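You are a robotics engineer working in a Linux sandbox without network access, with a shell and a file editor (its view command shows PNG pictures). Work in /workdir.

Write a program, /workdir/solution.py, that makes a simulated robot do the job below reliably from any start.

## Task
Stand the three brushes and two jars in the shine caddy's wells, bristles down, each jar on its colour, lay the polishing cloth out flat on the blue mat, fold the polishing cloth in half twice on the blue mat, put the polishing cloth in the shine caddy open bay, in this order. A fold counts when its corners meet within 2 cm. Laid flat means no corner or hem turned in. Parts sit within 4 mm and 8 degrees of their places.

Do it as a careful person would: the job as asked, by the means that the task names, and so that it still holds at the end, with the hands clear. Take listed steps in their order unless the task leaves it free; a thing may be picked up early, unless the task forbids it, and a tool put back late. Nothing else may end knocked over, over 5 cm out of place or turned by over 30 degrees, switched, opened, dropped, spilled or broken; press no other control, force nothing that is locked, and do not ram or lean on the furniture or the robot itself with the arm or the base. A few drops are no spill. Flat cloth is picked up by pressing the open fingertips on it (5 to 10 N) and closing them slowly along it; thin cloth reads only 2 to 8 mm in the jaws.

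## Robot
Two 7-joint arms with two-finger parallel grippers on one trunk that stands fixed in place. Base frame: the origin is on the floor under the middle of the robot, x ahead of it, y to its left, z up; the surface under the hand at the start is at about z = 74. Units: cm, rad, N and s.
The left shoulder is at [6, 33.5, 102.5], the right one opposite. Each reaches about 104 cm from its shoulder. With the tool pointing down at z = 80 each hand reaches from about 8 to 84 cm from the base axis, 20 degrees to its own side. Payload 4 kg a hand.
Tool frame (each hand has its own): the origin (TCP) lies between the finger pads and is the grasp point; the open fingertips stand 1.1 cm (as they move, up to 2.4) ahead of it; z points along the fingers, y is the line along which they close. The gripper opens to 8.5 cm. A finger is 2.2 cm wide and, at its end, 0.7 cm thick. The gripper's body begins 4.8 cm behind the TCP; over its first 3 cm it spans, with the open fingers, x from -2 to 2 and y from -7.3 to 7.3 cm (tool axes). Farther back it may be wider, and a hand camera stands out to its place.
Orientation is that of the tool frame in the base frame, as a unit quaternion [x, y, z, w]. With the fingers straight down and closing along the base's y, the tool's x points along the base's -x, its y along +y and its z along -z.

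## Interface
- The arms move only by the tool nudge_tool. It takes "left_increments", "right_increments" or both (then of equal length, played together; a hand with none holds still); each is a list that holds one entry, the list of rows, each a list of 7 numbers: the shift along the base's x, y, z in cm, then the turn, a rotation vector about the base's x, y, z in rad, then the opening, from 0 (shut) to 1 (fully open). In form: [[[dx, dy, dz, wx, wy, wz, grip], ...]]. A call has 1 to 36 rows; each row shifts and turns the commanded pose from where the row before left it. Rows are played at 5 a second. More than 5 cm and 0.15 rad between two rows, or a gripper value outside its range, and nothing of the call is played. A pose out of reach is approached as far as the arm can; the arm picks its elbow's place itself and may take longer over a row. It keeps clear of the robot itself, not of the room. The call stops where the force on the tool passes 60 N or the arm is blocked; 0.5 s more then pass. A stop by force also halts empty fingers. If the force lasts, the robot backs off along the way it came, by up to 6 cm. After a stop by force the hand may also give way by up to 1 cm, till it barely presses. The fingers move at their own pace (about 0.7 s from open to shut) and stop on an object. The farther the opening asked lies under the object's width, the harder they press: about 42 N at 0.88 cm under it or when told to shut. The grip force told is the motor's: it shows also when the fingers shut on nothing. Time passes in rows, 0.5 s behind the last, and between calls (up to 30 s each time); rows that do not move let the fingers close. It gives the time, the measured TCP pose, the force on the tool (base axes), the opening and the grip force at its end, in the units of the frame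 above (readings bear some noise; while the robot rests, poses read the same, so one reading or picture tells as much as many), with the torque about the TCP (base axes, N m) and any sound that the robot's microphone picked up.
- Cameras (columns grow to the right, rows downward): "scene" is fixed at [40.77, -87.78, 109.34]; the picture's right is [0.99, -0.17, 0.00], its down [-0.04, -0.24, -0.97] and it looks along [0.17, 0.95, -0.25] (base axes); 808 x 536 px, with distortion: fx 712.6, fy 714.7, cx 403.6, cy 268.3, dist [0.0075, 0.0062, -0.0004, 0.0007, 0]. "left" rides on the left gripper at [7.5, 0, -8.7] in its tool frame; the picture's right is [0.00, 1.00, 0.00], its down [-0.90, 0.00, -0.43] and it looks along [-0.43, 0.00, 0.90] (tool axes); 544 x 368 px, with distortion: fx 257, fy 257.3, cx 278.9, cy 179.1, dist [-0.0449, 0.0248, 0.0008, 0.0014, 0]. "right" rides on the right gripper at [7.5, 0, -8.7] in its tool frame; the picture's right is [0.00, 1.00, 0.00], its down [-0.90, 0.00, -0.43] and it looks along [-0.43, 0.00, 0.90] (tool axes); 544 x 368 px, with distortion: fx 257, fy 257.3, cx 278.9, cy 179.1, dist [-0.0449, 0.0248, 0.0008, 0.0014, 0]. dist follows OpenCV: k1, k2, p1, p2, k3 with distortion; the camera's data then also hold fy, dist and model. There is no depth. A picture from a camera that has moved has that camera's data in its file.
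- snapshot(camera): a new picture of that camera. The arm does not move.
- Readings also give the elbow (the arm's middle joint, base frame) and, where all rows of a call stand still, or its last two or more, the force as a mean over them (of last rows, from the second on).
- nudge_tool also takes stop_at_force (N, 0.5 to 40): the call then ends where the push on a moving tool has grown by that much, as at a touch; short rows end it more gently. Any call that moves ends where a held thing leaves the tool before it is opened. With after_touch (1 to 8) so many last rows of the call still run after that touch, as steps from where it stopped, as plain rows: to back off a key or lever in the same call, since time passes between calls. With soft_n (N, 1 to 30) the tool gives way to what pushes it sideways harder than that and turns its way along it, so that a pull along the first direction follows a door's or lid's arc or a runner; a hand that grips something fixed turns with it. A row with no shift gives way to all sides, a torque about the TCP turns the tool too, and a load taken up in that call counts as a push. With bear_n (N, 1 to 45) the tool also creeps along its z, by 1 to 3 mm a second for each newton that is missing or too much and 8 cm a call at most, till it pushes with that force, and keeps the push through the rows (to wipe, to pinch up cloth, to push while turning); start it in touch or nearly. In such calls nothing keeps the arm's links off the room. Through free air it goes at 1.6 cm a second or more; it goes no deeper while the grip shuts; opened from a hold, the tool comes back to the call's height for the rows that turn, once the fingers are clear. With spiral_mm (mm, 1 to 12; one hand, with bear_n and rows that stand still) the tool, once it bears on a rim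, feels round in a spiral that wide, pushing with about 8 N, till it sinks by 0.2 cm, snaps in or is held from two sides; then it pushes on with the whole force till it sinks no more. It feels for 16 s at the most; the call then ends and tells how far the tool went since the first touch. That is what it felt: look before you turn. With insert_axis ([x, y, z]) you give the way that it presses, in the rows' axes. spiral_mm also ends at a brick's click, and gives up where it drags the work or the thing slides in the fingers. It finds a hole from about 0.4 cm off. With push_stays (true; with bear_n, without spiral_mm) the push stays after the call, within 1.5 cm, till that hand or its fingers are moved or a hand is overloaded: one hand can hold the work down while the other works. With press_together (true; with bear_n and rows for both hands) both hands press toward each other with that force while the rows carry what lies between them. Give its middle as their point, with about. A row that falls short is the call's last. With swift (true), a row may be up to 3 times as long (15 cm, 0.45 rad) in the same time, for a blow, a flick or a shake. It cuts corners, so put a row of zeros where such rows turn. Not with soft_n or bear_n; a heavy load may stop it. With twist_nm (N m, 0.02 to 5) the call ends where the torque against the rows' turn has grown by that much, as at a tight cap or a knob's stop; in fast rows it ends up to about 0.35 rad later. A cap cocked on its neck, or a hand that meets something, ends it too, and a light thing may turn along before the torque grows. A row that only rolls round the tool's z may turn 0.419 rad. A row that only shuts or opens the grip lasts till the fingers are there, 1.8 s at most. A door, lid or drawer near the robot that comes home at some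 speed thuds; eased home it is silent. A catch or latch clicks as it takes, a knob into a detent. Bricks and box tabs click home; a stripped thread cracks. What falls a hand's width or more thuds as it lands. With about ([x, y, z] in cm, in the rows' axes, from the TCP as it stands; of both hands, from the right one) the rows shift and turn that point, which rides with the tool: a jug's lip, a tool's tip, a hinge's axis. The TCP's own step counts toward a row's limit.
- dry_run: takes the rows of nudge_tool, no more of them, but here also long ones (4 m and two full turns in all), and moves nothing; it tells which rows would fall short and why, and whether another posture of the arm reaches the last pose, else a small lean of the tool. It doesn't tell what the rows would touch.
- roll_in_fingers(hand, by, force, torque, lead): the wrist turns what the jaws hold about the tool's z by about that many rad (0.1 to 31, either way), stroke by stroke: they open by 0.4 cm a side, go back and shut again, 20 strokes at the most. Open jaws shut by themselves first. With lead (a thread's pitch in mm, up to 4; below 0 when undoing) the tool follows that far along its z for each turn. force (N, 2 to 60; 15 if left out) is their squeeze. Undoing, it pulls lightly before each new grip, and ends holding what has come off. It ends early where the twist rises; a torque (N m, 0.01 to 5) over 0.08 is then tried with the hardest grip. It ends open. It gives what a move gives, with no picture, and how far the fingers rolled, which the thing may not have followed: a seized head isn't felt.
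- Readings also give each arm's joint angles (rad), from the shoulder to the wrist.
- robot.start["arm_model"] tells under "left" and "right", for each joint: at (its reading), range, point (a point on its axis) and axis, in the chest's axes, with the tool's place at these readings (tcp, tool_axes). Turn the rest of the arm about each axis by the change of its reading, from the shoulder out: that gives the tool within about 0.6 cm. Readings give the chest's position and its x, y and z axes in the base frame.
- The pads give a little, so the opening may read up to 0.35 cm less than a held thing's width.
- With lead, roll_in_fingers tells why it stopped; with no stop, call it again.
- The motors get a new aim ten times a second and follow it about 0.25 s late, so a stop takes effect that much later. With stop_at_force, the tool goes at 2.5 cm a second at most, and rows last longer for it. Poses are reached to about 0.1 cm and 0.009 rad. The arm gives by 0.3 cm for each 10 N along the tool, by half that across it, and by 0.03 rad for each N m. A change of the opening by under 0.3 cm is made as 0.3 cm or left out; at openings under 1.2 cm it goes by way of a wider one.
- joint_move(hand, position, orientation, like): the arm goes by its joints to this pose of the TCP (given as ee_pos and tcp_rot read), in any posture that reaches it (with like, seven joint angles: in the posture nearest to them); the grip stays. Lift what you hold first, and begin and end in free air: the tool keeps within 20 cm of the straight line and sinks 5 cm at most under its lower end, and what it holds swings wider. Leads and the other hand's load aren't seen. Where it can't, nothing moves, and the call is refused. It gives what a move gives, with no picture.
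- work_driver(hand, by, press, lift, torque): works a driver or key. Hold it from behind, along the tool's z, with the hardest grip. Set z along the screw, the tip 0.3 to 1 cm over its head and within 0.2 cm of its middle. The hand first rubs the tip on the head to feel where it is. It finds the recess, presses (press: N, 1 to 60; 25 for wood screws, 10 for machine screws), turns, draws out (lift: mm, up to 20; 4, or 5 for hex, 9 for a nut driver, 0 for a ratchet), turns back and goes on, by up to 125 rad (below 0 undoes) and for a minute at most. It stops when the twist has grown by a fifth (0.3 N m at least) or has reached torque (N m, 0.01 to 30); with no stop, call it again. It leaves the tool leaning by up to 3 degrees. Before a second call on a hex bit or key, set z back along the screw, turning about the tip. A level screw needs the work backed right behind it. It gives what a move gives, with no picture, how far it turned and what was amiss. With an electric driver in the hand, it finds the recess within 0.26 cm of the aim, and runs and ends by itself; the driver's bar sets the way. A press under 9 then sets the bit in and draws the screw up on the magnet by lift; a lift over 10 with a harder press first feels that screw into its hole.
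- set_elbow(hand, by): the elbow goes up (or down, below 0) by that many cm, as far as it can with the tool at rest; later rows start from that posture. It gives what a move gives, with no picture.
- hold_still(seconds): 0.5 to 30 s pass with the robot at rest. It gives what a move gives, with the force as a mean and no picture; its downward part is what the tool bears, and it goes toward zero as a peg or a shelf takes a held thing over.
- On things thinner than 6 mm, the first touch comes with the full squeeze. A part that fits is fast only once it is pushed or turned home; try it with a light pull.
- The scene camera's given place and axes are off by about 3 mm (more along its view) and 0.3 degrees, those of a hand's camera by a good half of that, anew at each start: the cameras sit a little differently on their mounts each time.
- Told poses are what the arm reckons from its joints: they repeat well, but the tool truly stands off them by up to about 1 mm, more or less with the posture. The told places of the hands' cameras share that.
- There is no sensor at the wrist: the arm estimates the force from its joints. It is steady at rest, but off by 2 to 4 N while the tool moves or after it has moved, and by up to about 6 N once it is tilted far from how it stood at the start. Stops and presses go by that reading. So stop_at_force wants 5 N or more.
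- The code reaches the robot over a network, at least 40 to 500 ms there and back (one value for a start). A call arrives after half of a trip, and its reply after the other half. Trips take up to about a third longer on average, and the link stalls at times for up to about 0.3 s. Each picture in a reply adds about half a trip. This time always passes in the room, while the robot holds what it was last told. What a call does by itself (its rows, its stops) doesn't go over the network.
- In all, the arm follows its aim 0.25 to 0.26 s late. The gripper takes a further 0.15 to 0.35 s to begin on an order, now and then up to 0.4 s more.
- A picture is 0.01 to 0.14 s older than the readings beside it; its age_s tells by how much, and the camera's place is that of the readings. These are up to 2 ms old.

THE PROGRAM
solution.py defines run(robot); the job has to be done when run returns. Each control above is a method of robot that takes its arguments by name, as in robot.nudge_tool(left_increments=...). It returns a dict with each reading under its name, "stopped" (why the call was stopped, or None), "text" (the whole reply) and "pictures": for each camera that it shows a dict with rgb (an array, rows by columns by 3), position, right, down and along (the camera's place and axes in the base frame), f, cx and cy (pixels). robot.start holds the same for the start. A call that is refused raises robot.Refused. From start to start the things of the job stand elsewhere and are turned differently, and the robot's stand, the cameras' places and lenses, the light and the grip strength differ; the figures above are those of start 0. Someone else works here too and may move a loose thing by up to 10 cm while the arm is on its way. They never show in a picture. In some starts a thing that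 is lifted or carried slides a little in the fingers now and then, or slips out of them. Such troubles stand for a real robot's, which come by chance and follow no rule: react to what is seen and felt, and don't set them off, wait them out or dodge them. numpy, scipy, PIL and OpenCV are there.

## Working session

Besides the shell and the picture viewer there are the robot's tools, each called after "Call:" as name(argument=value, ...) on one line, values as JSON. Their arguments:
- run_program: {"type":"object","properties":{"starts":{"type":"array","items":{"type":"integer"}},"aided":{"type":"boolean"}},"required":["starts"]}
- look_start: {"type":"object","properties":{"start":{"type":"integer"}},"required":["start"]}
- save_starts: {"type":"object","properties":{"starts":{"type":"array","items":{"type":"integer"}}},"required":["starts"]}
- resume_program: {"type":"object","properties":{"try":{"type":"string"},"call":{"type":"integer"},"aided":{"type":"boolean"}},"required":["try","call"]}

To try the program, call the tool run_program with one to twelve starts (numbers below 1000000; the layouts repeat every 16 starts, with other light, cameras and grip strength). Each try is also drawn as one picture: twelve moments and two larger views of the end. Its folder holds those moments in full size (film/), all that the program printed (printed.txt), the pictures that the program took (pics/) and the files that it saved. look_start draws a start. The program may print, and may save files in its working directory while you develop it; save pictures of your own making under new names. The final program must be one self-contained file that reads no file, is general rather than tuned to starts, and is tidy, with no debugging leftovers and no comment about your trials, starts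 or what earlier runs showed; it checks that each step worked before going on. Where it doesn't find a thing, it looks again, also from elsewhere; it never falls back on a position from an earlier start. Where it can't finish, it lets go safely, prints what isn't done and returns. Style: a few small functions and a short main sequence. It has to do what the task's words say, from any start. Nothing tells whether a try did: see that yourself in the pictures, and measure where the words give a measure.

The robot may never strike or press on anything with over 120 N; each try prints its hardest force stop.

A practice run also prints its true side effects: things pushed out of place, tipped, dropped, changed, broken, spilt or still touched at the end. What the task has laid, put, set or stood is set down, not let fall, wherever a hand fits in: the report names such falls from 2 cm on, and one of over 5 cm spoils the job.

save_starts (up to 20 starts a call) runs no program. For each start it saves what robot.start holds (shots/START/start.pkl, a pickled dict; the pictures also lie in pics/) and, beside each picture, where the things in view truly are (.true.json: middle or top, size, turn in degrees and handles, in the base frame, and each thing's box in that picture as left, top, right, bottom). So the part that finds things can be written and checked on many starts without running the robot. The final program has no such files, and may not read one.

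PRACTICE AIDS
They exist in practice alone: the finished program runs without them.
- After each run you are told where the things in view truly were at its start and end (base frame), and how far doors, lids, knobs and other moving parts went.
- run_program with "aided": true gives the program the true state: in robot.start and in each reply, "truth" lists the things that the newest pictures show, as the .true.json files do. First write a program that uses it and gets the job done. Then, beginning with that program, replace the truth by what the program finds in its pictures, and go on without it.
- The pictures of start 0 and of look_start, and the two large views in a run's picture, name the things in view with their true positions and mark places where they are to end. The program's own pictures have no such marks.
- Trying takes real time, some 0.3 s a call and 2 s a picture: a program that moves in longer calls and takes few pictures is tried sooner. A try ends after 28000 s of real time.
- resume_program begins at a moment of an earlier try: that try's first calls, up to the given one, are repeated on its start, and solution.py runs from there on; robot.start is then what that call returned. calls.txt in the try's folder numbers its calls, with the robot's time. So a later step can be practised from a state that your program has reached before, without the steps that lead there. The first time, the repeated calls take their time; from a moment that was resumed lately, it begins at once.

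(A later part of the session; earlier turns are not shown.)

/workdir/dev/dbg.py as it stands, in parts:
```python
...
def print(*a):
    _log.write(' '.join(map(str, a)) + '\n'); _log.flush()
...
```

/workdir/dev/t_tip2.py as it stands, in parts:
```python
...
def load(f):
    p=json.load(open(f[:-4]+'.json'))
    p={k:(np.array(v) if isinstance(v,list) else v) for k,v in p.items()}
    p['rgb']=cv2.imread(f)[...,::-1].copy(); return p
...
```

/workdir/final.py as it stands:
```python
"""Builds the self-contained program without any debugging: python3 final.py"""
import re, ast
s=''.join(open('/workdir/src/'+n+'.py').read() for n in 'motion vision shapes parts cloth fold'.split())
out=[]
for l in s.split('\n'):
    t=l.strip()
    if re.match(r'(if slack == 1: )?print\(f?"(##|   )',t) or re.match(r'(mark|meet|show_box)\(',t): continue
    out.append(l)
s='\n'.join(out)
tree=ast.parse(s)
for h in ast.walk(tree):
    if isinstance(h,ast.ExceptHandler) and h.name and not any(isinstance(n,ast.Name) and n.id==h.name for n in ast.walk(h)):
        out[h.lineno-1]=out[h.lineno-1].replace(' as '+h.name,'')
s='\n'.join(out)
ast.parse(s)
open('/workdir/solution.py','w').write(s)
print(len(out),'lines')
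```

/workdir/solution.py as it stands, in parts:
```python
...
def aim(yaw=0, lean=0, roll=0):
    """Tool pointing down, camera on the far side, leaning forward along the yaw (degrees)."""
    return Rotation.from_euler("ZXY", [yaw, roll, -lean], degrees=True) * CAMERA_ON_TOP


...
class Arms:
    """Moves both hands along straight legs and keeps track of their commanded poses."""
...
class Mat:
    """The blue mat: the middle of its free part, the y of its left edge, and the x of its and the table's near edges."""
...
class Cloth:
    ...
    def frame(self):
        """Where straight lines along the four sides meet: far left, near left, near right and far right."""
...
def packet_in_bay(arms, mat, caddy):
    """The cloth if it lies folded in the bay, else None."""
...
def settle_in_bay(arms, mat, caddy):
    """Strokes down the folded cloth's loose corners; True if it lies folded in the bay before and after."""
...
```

```bash
cd /workdir; sed -n '200,668p' solution.py
```

```text
# ---------------------------------------------------------------- pictures

def project(picture, points):
    """Pixel coordinates of points given in the base frame."""
    ray = np.asarray(points, float) - picture["position"]
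    depth = np.maximum(ray @ picture["along"], 1e-3)
    x = np.clip(ray @ picture["right"] / depth, -2, 2)
    y = np.clip(ray @ picture["down"] / depth, -2, 2)
    k1, k2, p1, p2, k3 = picture["dist"]
    r2 = x * x + y * y
    gain = 1 + r2 * (k1 + r2 * (k2 + r2 * k3))
    u = x * gain + 2 * p1 * x * y + p2 * (r2 + 2 * x * x)
    v = y * gain + 2 * p2 * x * y + p1 * (r2 + 2 * y * y)
    return np.stack([picture["f"] * u + picture["cx"], picture["fy"] * v + picture["cy"]], -1)


def sample(picture, points):
    """Colours that the picture shows at a 2-D array of points; black outside it."""
    pixels = project(picture, points).astype(np.float32)
    return cv2.remap(picture["rgb"], pixels[..., 0], pixels[..., 1], cv2.INTER_LINEAR)


class Plan:
    """A picture redrawn as a map of the level plane at height z."""

    def __init__(self, picture, z, low, high, cell=0.1):
        self.low, self.cell = np.array(low, float), cell
        x, y = np.meshgrid(np.arange(low[0], high[0], cell), np.arange(low[1], high[1], cell))
        self.xy = np.dstack([x, y])
        self.rgb = sample(picture, np.dstack([x, y, np.full_like(x, z)]))

    def lookup(self, layer, spots):
        """The values of a layer of this map at spots given in cm."""
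        cells = np.clip(np.round((spots - self.low) / self.cell).astype(int), 0, np.array(layer.shape[1::-1]) - 1)
        return layer[cells[..., 1], cells[..., 0]]

    def outlines(self, mask, least_area):
        """Outlines of the mask's patches in cm, the largest first."""
        mask = cv2.morphologyEx(mask.astype(np.uint8), cv2.MORPH_OPEN, np.ones((3, 3), np.uint8))
        found = cv2.findContours(mask, cv2.RETR_EXTERNAL, cv2.CHAIN_APPROX_NONE)[0]
        found = [c[:, 0] * self.cell + self.low for c in found]
        return sorted((c for c in found if area(c) > least_area), key=area, reverse=True)


def area(outline):
    return cv2.contourArea(outline.astype(np.float32))


def disc(radius):
    return cv2.getStructuringElement(cv2.MORPH_ELLIPSE, (2 * radius + 1, 2 * radius + 1))


def channels(rgb):
    return cv2.split(cv2.GaussianBlur(rgb, (0, 0), 1.0).astype(np.float32) + 4)


def green(rgb):
    r, g, b = channels(rgb)
    return (g > 1.17 * r) & (g > 1.04 * b) & (g > 25)


def blue(rgb):
    r, g, b = channels(rgb)
    return (b > 1.45 * r) & (b > 1.2 * g) & (b > 40)



# ---------------------------------------------------------------- finding rigid things by their edges
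# A pose is (x, y, z of the foot, yaw). An edge point is (u, v, normal u, normal v, lowest and highest height);
# its normal points to the side where the thing's tint is weaker.

def circle(u, v, radius, low, high, sign=1):
    return [[*([u, v] + radius * heading(a)), *(sign * heading(a)), low, high] for a in range(0, 360, 12)]


def oblong(u, v, long, wide, low, high, sign=1):
    across, along = (np.linspace(0.6 - size / 2, size / 2 - 0.6, 6 + int(1.5 * size)) for size in (wide, long))
    return ([[u + s * long / 2, v + t, s * sign, 0, low, high] for s in (1, -1) for t in across]
            + [[u + t, v + s * wide / 2, 0, s * sign, low, high] for s in (1, -1) for t in along])


def leaning(profile, tilt):
    """Edges, seen from above, of a round thing given as (height, radius) that leans along u; and its middle's height."""
    heights = np.linspace(profile[0][0], profile[-1][0], 60)
    rings = [[[*(np.interp(h, *np.transpose(profile)) * heading(a)), h - heights.mean()] for a in range(0, 360, 6)] for h in heights]
    points = Rotation.from_euler("y", tilt, degrees=True).apply(np.vstack(rings))
    middle, cells = -points[:, 2].min(), np.round(points[:, :2] / 0.05).astype(np.int32) + 120
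    mask = np.zeros((240, 240), np.uint8)
    for ring in cells.reshape(60, -1, 2):
        cv2.fillConvexPoly(mask, ring, 1)
    mask = cv2.morphologyEx(mask, cv2.MORPH_CLOSE, disc(3))
    rim = (cv2.findContours(mask, cv2.RETR_EXTERNAL, cv2.CHAIN_APPROX_NONE)[0][0][:, 0] - 120) * 0.05
    edges = []
    for spot, step in zip(rim[::6], (np.roll(rim, -4, 0) - np.roll(rim, 4, 0))[::6]):
        away = np.linalg.norm(points[:, :2] - spot, axis=1)
        near = points[away < away.min() + 0.04, 2] + middle
        edges.append([*spot, *unit([-step[1], step[0]]), near.min(), near.max()])
    return edges, middle


def axes_of(pose):
    return np.array([heading(pose[3]), heading(pose[3] + 90)])


def spot_on(pose, u, v):
    return pose[:2] + np.array([u, v]) @ axes_of(pose)


class Shape:
    """The edges of a thing, and the mix of colour channels in which they show."""

    def __init__(self, tint, edges, contrast, cell, yaws=(0,)):
        self.tint, self.edges = np.array(tint, np.float32), np.array(edges)
        self.contrast, self.cell, self.yaws = contrast, cell, yaws

    def shade(self, rgb):
        return np.log(rgb.astype(np.float32) + 12) @ self.tint

    def slopes(self, plan):
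        """How the tint falls off across a map, with weak edges damped and strong ones levelled."""
        down, across = np.gradient(-cv2.GaussianBlur(self.shade(plan.rgb), (0, 0), 1.0))
        return np.array([across, down]) / (np.hypot(across, down) + self.contrast / 6)

    def search(self, picture, foot, low, high, count=1):
        """The likeliest poses of the thing, standing on the level foot between the corners low and high."""
        heights = np.round(self.edges[:, 4:].sum(1) / self.cell / 10) * self.cell * 5
        plans = {height: Plan(picture, foot + height, low, high, self.cell) for height in set(heights)}
        slopes = {height: self.slopes(plan) for height, plan in plans.items()}
        half = int(np.linalg.norm(self.edges[:, :2], axis=1).max() / self.cell) + 1
        scores = []
        for yaw in self.yaws:
            scores.append(0)
            for height, slope in slopes.items():
                edges, axes = self.edges[heights == height], axes_of([0, 0, 0, yaw])
                column, row = np.round(edges[:, :2] @ axes / self.cell).astype(int).T + half
                for layer, weights in zip(slope, (edges[:, 2:4] @ axes).T):
                    kernel = np.zeros((2 * half + 1, 2 * half + 1), np.float32)
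                    np.add.at(kernel, (row, column), weights)
                    scores[-1] += cv2.filter2D(layer, -1, kernel, borderType=cv2.BORDER_CONSTANT)
        best, turn, xy = np.max(scores, 0), np.argmax(scores, 0), plans[heights[0]].xy
        poses = []
        for _ in range(count):
            cell = np.unravel_index(np.argmax(best), best.shape)
            poses.append(np.array([*xy[cell], foot, self.yaws[turn[cell]]]))
            best[np.linalg.norm(xy - xy[cell], axis=2) < 2] = -np.inf
        return poses

    def measure(self, picture, pose, span):
        """For each edge point: how it moves with the pose, how far off the picture shows it, and how clearly."""
        arm, normal = self.edges[:, :2] @ axes_of(pose), self.edges[:, 2:4] @ axes_of(pose)
        outward = np.sum((pose[:2] + arm - picture["position"][:2]) * normal, axis=1)
        z = pose[2] + np.where(outward < 0, self.edges[:, 4], self.edges[:, 5])
        steps = np.arange(-span - 0.1, span + 0.101, 0.02)
        xy = (pose[:2] + arm)[:, None] + steps[:, None] * normal[:, None]
        shade = cv2.GaussianBlur(self.shade(sample(picture, np.dstack([xy, 0 * xy[..., 0] + z[:, None]]))), (9, 1), 2)
        drop = shade[:, :-10] - shade[:, 10:]
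        turning = np.radians(arm[:, 0] * normal[:, 1] - arm[:, 1] * normal[:, 0]) * (len(self.yaws) > 1)
        rates = np.column_stack([normal, outward / (picture["position"][2] - z), turning])
        return rates, steps[5 + np.argmax(drop, 1)], np.clip(drop.max(1) / self.contrast, 0, 1)

    def fit(self, pictures, pose, reach=0.5, level=False):
        """The pose that best explains the edges near a guess, and the share of the edge points that agree."""
        pose = np.array(pose, float)
        for span in (reach, 0.6 * reach, 0.2, 0.15, 0.15):
            rates, offset, weight = map(np.concatenate, zip(*[self.measure(picture, pose, span) for picture in pictures]))
            rates[:, 2] *= not level
            step = least_squares(lambda d: np.r_[weight * (rates @ d - offset), 0.1 * d], np.zeros(4),
                                 loss="cauchy", f_scale=span / 4).x
            pose += step
        return pose, np.mean((weight > 0.5) & (np.abs(rates @ step - offset) < 0.09))

    def find(self, pictures, feet, middle, count=1, half=(27, 20), level=False):
        """Fitted poses with their agreement, the best first and no two at one place."""
        low, high = np.subtract(middle[:2], half), np.add(middle[:2], half)
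        return distinct([self.fit(pictures, pose, 3 * self.cell, level)
                         for foot in feet for pose in self.search(pictures[0], foot, low, high, count)])


def apart(pose, others, distance):
    return all(np.linalg.norm(pose[:2] - other[:2]) > distance for other in others)


def distinct(fits):
    found = []
    for pose, agreement in sorted(fits, key=lambda fit: -fit[1]):
        if apart(pose, [other for other, _ in found], 2.5):
            found.append((pose, agreement))
    return found


JAR_WELLS, DAUBER_WELLS, BRUSH_SLOT = [(7.4, 5.6), (14.6, 5.6)], [(14.6, -0.2), (7.4, -0.2)], (11.0, -6.0)
BAY_MIDDLE, BAY_LONG, BAY_WIDE = -6.65, 21.3, 16.8
CADDY_HEIGHT, CADDY_FLOOR = 2.8, 0.8

CADDY = Shape([1, 0, -0.6], oblong(0, 0, 36, 18.2, 2.8, 2.8) + oblong(*BRUSH_SLOT, 10.2, 3.8, 2.8, 2.8, -1)
              + sum((circle(*well, 2.5, 2.8, 2.8, -1) for well in JAR_WELLS), [])
              + sum((circle(*well, 1.6, 2.8, 2.8, -1) for well in DAUBER_WELLS), []), 0.1, 0.3, range(-90, 91, 2))
JAR = Shape([0, 1, 0], circle(0, 0, 1.93, 4.2, 4.2) + circle(0, 0, 1.68, 4.2, 4.2, -1), 0.08, 0.08)
DAUBER = Shape([0, 1, 0], circle(0, 0, 1.5, 1.5, 2.6) + circle(0, 0, 0.87, 7.0, 7.0), 0.1, 0.1)
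BRUSH = Shape([1, -2, 1], oblong(0, 0, 10, 3.6, 2.2, 3.5), 0.15, 0.2, range(-90, 90, 4))


def tipped_shapes(tint, profile, tilts, contrast):
    """(shape, tilt, height of the middle) of a round thing at each of the tilts."""
    outlines = [leaning(profile, tilt) for tilt in tilts]
    return [(Shape(tint, edges, contrast, 0.2, range(-180, 180, 12) if tilt % 180 else (0,)), tilt, middle)
            for tilt, (edges, middle) in zip(tilts, outlines)]


TIPPED_JARS = tipped_shapes([0, -1, 0], [(0, 2.3), (0.2, 2.4), (4.0, 2.4), (4.2, 2.3)], (90, 65, 45, 25, 180), 0.25)
TIPPED_DAUBERS = tipped_shapes([0, 1, 0], [(1.45, 1.5), (2.7, 1.5), (3.3, 0.75), (6.4, 0.78), (7.1, 0.87), (7.6, 0.7), (7.8, 0.3)],
                               (98, 112, 70, 84, 40, 55, 15, 27), 0.1)


# ---------------------------------------------------------------- standing the parts in the caddy

Part = namedtuple("Part", "name shape tipped height discs radius width grip sure sure_tipped sure_seated")
JAR_PART = Part("jar", JAR, TIPPED_JARS, 4.2, [0], 2.4, 4.8, 4.6, 0.7, 0.45, 0.7)
BRUSH_PART = Part("shine brush", BRUSH, [], 4.0, [-3.4, 0, 3.4], 2.0, 3.6, 4.6, 0.55, 1, 0.63)
DAUBER_PART = Part("dauber brush", DAUBER, TIPPED_DAUBERS, 7.8, [0], 1.5, 1.75, 6.5, 0.58, 0.58, 0.44)
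GRIP_LEAN = 35
HOVER = TABLE + 12.5


def look_down(arms, spot, z, yaw=0, lean=25, gap=OPEN):
    """A picture by the right hand from straight above the spot."""
    turn = aim(yaw, lean)
    arms.move({"right": (at(arms.place["right"], max(arms.place["right"][2], HOVER)),)},
              {"right": (at(spot[:2] - turn.apply(CAMERA)[:2], z), turn, gap)}, rest=1)
    return arms.look("right")


def view_caddy(arms, near=None):
    """The caddy's pose and a picture from above it."""
    for spot in [near] * (near is not None) + list(np.array([(69.0, -22), (66, -36), (66, -6)])):
        picture = look_down(arms, spot, TABLE + 24)
        caddy, agreement = CADDY.find([picture], [TABLE], spot, half=(30, 30))[0]
        if np.linalg.norm(caddy[:2] - spot[:2]) > 4 and agreement > 0.3:
            picture = look_down(arms, caddy, TABLE + 24)
            caddy, agreement = CADDY.fit([picture], caddy, 0.8)
        if agreement > 0.35:
            return caddy, picture
    raise Failed("the caddy was not found")


def views_around(arms, caddy, picture):
    """The picture in hand, then pictures from other places around the caddy."""
    yield picture
    for shift in ((6, 10), (6, -10), (-12, 8), (-12, -8)):
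        yield look_down(arms, caddy[:2] + shift, TABLE + 24)


def redness(picture, spot, z):
    colours = sample(picture, [[at(spot[:2] + 1.3 * heading(a), z) for a in range(0, 360, 10)]])[0] + 4.0
    return np.percentile(colours[:, 0] / colours[:, 2], 70)


def place_of(caddy, well):
    """The pose of a part that stands in the well."""
    return np.array([*spot_on(caddy, *well), caddy[2] + CADDY_FLOOR, caddy[3]])


def upright_parts(picture, caddy, part, seated):
    """Poses of the parts of one kind that stand upright outside the wells given as seated."""
    found = part.shape.find([picture], caddy[2] + np.array([0.5, CADDY_HEIGHT]), caddy, 4)
    return [pose for pose, agreement in found
            if agreement > part.sure and apart(pose, [place_of(caddy, well) for well in seated], 2.0)]


def is_seated(picture, caddy, part, well):
    pose, agreement = part.shape.fit([picture], place_of(caddy, well), 0.3, level=True)
    return agreement > part.sure_seated and np.linalg.norm(pose[:2] - spot_on(caddy, *well)) < 0.45


def grip_part(arms, part, place, turn, gap, slack=0.8):
    """Comes down on the place with open fingers and shuts them."""
    arms.move({"right": (at(place, max(HOVER, place[2] + 3)), turn, gap)})
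    if not arms.move({"right": (place,)}, step=0.6, stop_at_force=6):
        if np.linalg.norm(arms.tcp("right") - place) > slack:
            raise Failed(f"the fingers met something on their way to the {part.name}")
        arms.move({"right": (arms.place["right"] + 0.15 * UP,)})
    arms.move({"right": (None, None, 0)}, rest=1)
    if not part.width - 0.7 < arms.width("right") < 2 * part.radius + 0.4:
        raise Failed(f"the {part.name} was missed")


def take_part(arms, part, pose, yaw):
    """Looks at an upright part from close by and grips it."""
    gap = part.width + 1.8
    pose, agreement = part.shape.fit([look_down(arms, pose, HOVER, yaw, GRIP_LEAN, gap + 1)], pose, 0.8)
    if agreement < 0.7 * part.sure:
        raise Failed(f"the {part.name} has been moved")
    grip_part(arms, part, pose[:3] + part.grip * UP, aim(pose[3] if part is BRUSH_PART else yaw, GRIP_LEAN), gap)


def bring(arms, part, *legs, **options):
    """A move after which the right hand must still hold the part."""
    arms.move(*({"right": leg} for leg in legs), **options)
    if arms.width("right") < 0.3 * part.width or "left the tool" in arms.reading["text"]:
        raise Failed(f"the {part.name} slipped out of the fingers")


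def carry_level(part, pose, caddy, well, others):
    """The lowest level for the part's foot at which it clears the caddy and the other parts on its way."""
    corner = spot_on(caddy, 1, well[1])
    way = np.vstack([np.linspace(pose[:2], corner, 20), np.linspace(corner, spot_on(caddy, *well), 10)])
    way = np.vstack([way + u * heading(caddy[3]) for u in part.discs])
    tops = [place[2] + other.height + 0.8 for other, place in others for u in other.discs
            if np.linalg.norm(way - spot_on(place, u, 0), axis=1).min() < part.radius + other.radius + 0.7]
    return max([caddy[2] + CADDY_HEIGHT + 1.4, pose[2] + 1.5] + tops)


def sight_well(arms, part, caddy, well, z):
    """Holds the part short of its well; the poses of the caddy and of the part as one picture shows them."""
    for _ in range(3):
        bring(arms, part, (at(spot_on(caddy, 1, well[1]), z), aim(caddy[3], GRIP_LEAN)), ease=True, rest=1, step=3)
        picture = arms.look("right")
        seen, agreement = CADDY.fit([picture], caddy, 0.6)
        if agreement > 0.3:
            break
        caddy = CADDY.find([picture], [TABLE], caddy, half=(30, 30))[0][0]
    else:
        raise Failed("the wells are not in sight")
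    held = np.array([*arms.tcp("right") - part.grip * UP, caddy[3]])
    if part is not DAUBER_PART:
        held = part.shape.fit([picture], held, 0.6)[0]
    return seen, held


def seat_part(arms, part, caddy, well, level):
    """Lines the held part up with its well and lowers it in; False if it sags in the fingers or does not go in."""
    z = level + part.grip
    bring(arms, part, (at(arms.place["right"], z),), ease=True, step=1.5)
    caddy, held = sight_well(arms, part, caddy, well, z)
    if z - held[2] > part.grip + 1.5:
        return False
    goal = place_of(caddy, well)[:3] + arms.place["right"] - held[:3]
    turn = aim(angles(arms.turn["right"])[0] + (caddy[3] - held[3]) * (part is BRUSH_PART), GRIP_LEAN)
    bring(arms, part, (at(goal, z), turn), (goal + 3.2 * UP,), ease=True, step=3)
    bring(arms, part, (goal - 0.5 * UP,), step=0.25, stop_at_force=6)
    if arms.tcp("right")[2] > goal[2] + 1.3:
        bring(arms, part, (), rest=1, bear_n=8, spiral_mm=4, insert_axis=[0, 0, -1])
    return arms.tcp("right")[2] < goal[2] + 1.3


def footprints(others):
    return [spot_on(pose, u, 0) for part, pose in others for u in part.discs]


def set_in_bay(arms, part, caddy, others, *turns):
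    """Goes through the turns on its way to the freest spot of the bay, and lowers the held part there."""
    def room(spot):
        return min([8] + [np.linalg.norm(own - other) for own in footprints([(part, [*spot, 0, caddy[3]])]) for other in footprints(others)])

    spot = max((spot_on(caddy, u, v) for u in (-7, -3.5, -10, 0) for v in (0, -3.5, 3.5) if u + part.discs[-1] < 1), key=room)
    bring(arms, part, (at(arms.place["right"], HOVER + 1),), ease=True, step=2)
    bring(arms, part, *[tips_at(at(spot, HOVER), turn) for turn in turns], ease=True, step=3)
    bring(arms, part, (at(arms.place["right"], caddy[2] + CADDY_FLOOR + 0.5),), step=0.4, stop_at_force=5)


def release_part(arms):
    if arms.gap["right"] == 0:
        arms.move({"right": (None, None, min(arms.width("right") + 1.3, OPEN))}, rest=1)
    arms.move({"right": (at(arms.place["right"], max(arms.place["right"][2], HOVER)),)}, step=2)


def tipped_spots(picture, caddy, part, others):
    """Where the picture shows something like a part that has tipped over."""
    feet = caddy[2] + np.array([CADDY_FLOOR, CADDY_HEIGHT])
    found = distinct([fit for shape, _, _ in part.tipped[::2] for fit in shape.find([picture], feet, caddy, 5, level=True)])
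    return [pose for pose, agreement in found if agreement > 0.25 and apart(pose, footprints(others), 2.6)][:5]


def locate_tipped(arms, caddy, part, near):
    """(score, pose, tilt, height of the middle) of the tipped part that best explains two pictures from above a spot."""
    def score(pose, agreement):
        inside = np.all(np.abs((pose[:2] - caddy[:2]) @ axes_of(caddy).T) < [18, 9])
        rise = pose[2] - caddy[2] - CADDY_FLOOR * inside
        return agreement - 0.3 * max(0, -0.3 - rise, rise - 4.5) - 0.15 * (not inside) - apart(pose, [near], 3)

    pictures = [look_down(arms, near[:2] + [0, aside], HOVER + 3) for aside in (-5, 5)]
    return max(((score(pose, agreement), pose, tilt, height) for shape, tilt, height in part.tipped
                for pose, agreement in shape.find(pictures, caddy[2] + np.array([0.8, 2.4]), near, 2, (7, 7))), key=lambda fit: fit[0])


def clear_of_walls(spot, caddy, yaw, gap):
    """The nearest spot at which open fingers fit between the walls of the bay."""
    own = (spot - spot_on(caddy, BAY_MIDDLE, 0)) @ axes_of(caddy).T
    half = np.array([BAY_LONG, BAY_WIDE]) / 2
    room = half - np.array([1.3, gap / 2 + 0.9]) @ np.abs(axes_of([0, 0, 0, yaw - caddy[3]]))
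    return spot + (np.clip(own, -room, room) - own) @ axes_of(caddy) * np.all(np.abs(own) < half)


def stand_up(arms, part, caddy, others, pose, tilt, height):
    """Grips a tipped part across its axis, turns it upright as far as the arm allows and sets it in the bay."""
    jar = part is JAR_PART
    if not apart(pose, [spot_on(caddy, *well) for well in JAR_WELLS], 1.5) and pose[2] < caddy[2] + CADDY_HEIGHT - 1:
        tilt, height = min(tilt, 25), max(height, 3.6)
    yaw = wrap(pose[3], 180) if jar and tilt >= 90 else np.clip(wrap(pose[3] - 20) + 20, -135, 175)
    by, most, gap = min(tilt, 68 if jar else 92), 58 if jar else 78, part.width + 1.7
    lean = max(20 - by / 2, -15)
    along = np.random.uniform(-0.3, 0.3) + (0 if jar else 1.8)
    tips = at(pose, pose[2] + height) + along * at(np.sin(np.radians(tilt)) * heading(pose[3]), np.cos(np.radians(tilt)))
    if tips[2] < caddy[2] + CADDY_HEIGHT + 1:
        tips[:2] = clear_of_walls(tips[:2], caddy, yaw, gap)
    for forward in range(0, 45, 3):
        turn = Rotation.from_euler("y", -forward, degrees=True) * aim(yaw, lean)
        place = tips_at(tips + 1.4 * turn.apply(UP), turn)[0]
        if reaches("right", at(place, HOVER), turn):
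            break
    lean += forward * np.cos(np.radians(yaw))
    grip_part(arms, part, place, turn, gap, 1.6)
    set_in_bay(arms, part, caddy, others, aim(0, max(lean, -5)), aim(0, min(lean + by, most)))


def next_step(arms, caddy, picture, jobs, seated):
    """Seats the first part that stands ready, else stands one up that has tipped over."""
    todo = [(part, well) for part, well in jobs if well not in seated]
    kinds = {part.name: part for part, _ in todo}.values()
    for picture in views_around(arms, caddy, picture):
        loose = [(part, pose) for part in kinds for pose in upright_parts(picture, caddy, part, seated)]
        others = loose + [(part, place_of(caddy, well)) for part, well in jobs if well in seated]
        for part, well in todo:
            poses = [pose for kind, pose in loose if kind is part and (part is not JAR_PART or
                     (redness(picture, pose, pose[2] + part.height) > 1.3) == (well == jobs[-2][1]))]
            if poses:
                cocked = [pose for pose in poses if not apart(pose, [place_of(caddy, well)], 1.5)]
                pose = min(cocked or poses, key=lambda pose: pose[1])
                others = [other for other in others if other[1] is not pose]
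                level = max(carry_level(part, pose, caddy, well, others), (caddy[2] + 7) * (len(loose) < len(todo)))
                take_part(arms, part, pose, caddy[3])
                if not cocked and seat_part(arms, part, caddy, well, level):
                    return seated.append(well)
                return set_in_bay(arms, part, caddy, others, arms.turn["right"])
        fits = [(*locate_tipped(arms, caddy, part, spot), part) for part in kinds for spot in tipped_spots(picture, caddy, part, others)]
        fits = sorted((fit for fit in fits if fit[0] > fit[-1].sure_tipped and apart(fit[1], footprints(others), 2.6)), key=lambda fit: -fit[0])
        if fits:
            others += [(fit[-1], fit[1]) for fit in fits if apart(fit[1], [fits[0][1]], 3)]
            return stand_up(arms, fits[0][-1], caddy, others, *fits[0][1:4])
    raise Failed(f"the {todo[0][0].name} was not found")


def stand_parts(arms):
    """Stands the brushes and jars in their wells, in an order that leaves room for the fingers."""
    caddy, _ = view_caddy(arms)
    caddy, picture = view_caddy(arms, caddy)
    black, brown = sorted(JAR_WELLS, key=lambda well: redness(picture, place_of(caddy, well), caddy[2] + CADDY_FLOOR))
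    jobs = [(DAUBER_PART, DAUBER_WELLS[0]), (BRUSH_PART, BRUSH_SLOT), (DAUBER_PART, DAUBER_WELLS[1]),
            (JAR_PART, brown), (JAR_PART, black)]
    seated = []
    for _ in range(20):
        try:
            next_step(arms, caddy, picture, jobs, seated)
        except Failed as trouble:
            print(f"Trying again: {trouble}.")
        release_part(arms)
        caddy, picture = view_caddy(arms, caddy)
        seated[-1:] = [well for part, well in jobs if well in seated[-1:] and is_seated(picture, caddy, part, well)]
        if len(seated) == len(jobs):
            picture = look_down(arms, spot_on(caddy, 9, 0), TABLE + 20)
            caddy = CADDY.fit([picture], caddy, 0.6)[0]
            seated = [well for part, well in jobs if is_seated(picture, caddy, part, well)]
            if len(seated) == len(jobs):
                return caddy
    raise Failed("not all parts stand in their wells")


# ---------------------------------------------------------------- seeing the cloth
```

```bash
cd /workdir; python3 - <<'E'
import re
s=open('src/vision.py').read().rstrip('\n')+'\n'; open('src/vision.py','w').write(s)
E
sed -i 's/^ast.parse(s)$/s=re.sub(r"\\n{4,}","\\n\\n\\n",s)\nast.parse(s)/' final.py; python3 final.py
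cat > dev/mock.py <<'E'
import sys,json,glob,numpy as np
sys.path.insert(0,'/workdir')
from PIL import Image
import solution as S
from scipy.spatial.transform import Rotation as R
for st in (122,123,127):
    f=sorted(glob.glob(f'/workdir/runs/109_start{st}/pics/*right.png'))[-1]
    j=json.load(open(f[:-3]+'json')); pic={k:(np.array(v) if isinstance(v,list) else v) for k,v in j.items()}; pic['rgb']=np.array(Image.open(f).convert('RGB'))
    class Rb:
        Refused=ValueError
        def __init__(s):
            s.p={'left':np.array([50.,30,100]),'right':np.array([60.,-30,95])}; s.t={h:S.aim(0,20) for h in s.p}; s.start=s.rd()
        def rd(s):
            d={'stopped':None,'text':'','time_s':0}
            for h in s.p: d.update({h+'_ee_pos':s.p[h].tolist(),h+'_tcp_rot':s.t[h].as_quat().tolist(),h+'_finger_gap':1})
            return d
        def nudge_tool(s,**k):
            for h in s.p:
                for r in k.get(h+'_increments',[[]])[0]:
                    assert np.linalg.norm(r[:3])<5 and np.linalg.norm(r[3:6])<.15
                    s.p[h]=s.p[h]+r[:3]; s.t[h]=R.from_rotvec(r[3:6])*s.t[h]
                    tip=s.p[h]+2.4*s.t[h].apply(S.UP)
                    if h=='right' and tip[2]<77 and st==122: print(tip.round(2),round(r[6],3))
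            return s.rd()
        def snapshot(s,camera): return {'pictures':{camera:pic}}
    a=S.Arms(Rb()); y={122:3,123:3,127:13}[st]
    c=np.array([71 if st!=127 else 67,y-30.3,74,0])
    print(st,S.settle_in_bay(a,S.Mat([70.8,y],y+18,52.6,48.75),c), S.packet_in_bay(a,S.Mat([70.8,y],y+18,52.6,48.75),c).frame()[2])
E
python3 dev/mock.py
```

```text
1492 lines
[ 60.48 -30.09  76.66] 0.012
[ 60.41 -30.15  76.1 ] 0.012
[ 59.92 -30.61  76.1 ] 0.012
[ 59.42 -31.06  76.1 ] 0.012
[ 58.92 -31.52  76.1 ] 0.012
[ 58.43 -31.97  76.1 ] 0.012
[ 57.93 -32.42  76.1 ] 0.012
[ 57.73 -32.61  75.5 ] 0.012
[ 57.73 -32.61  76.26] 0.012
122 True [ 56.38206688 -33.62552573]
123 True [ 56.40000153 -34.51281077]
127 True [ 52.95032222 -25.45326012]
```

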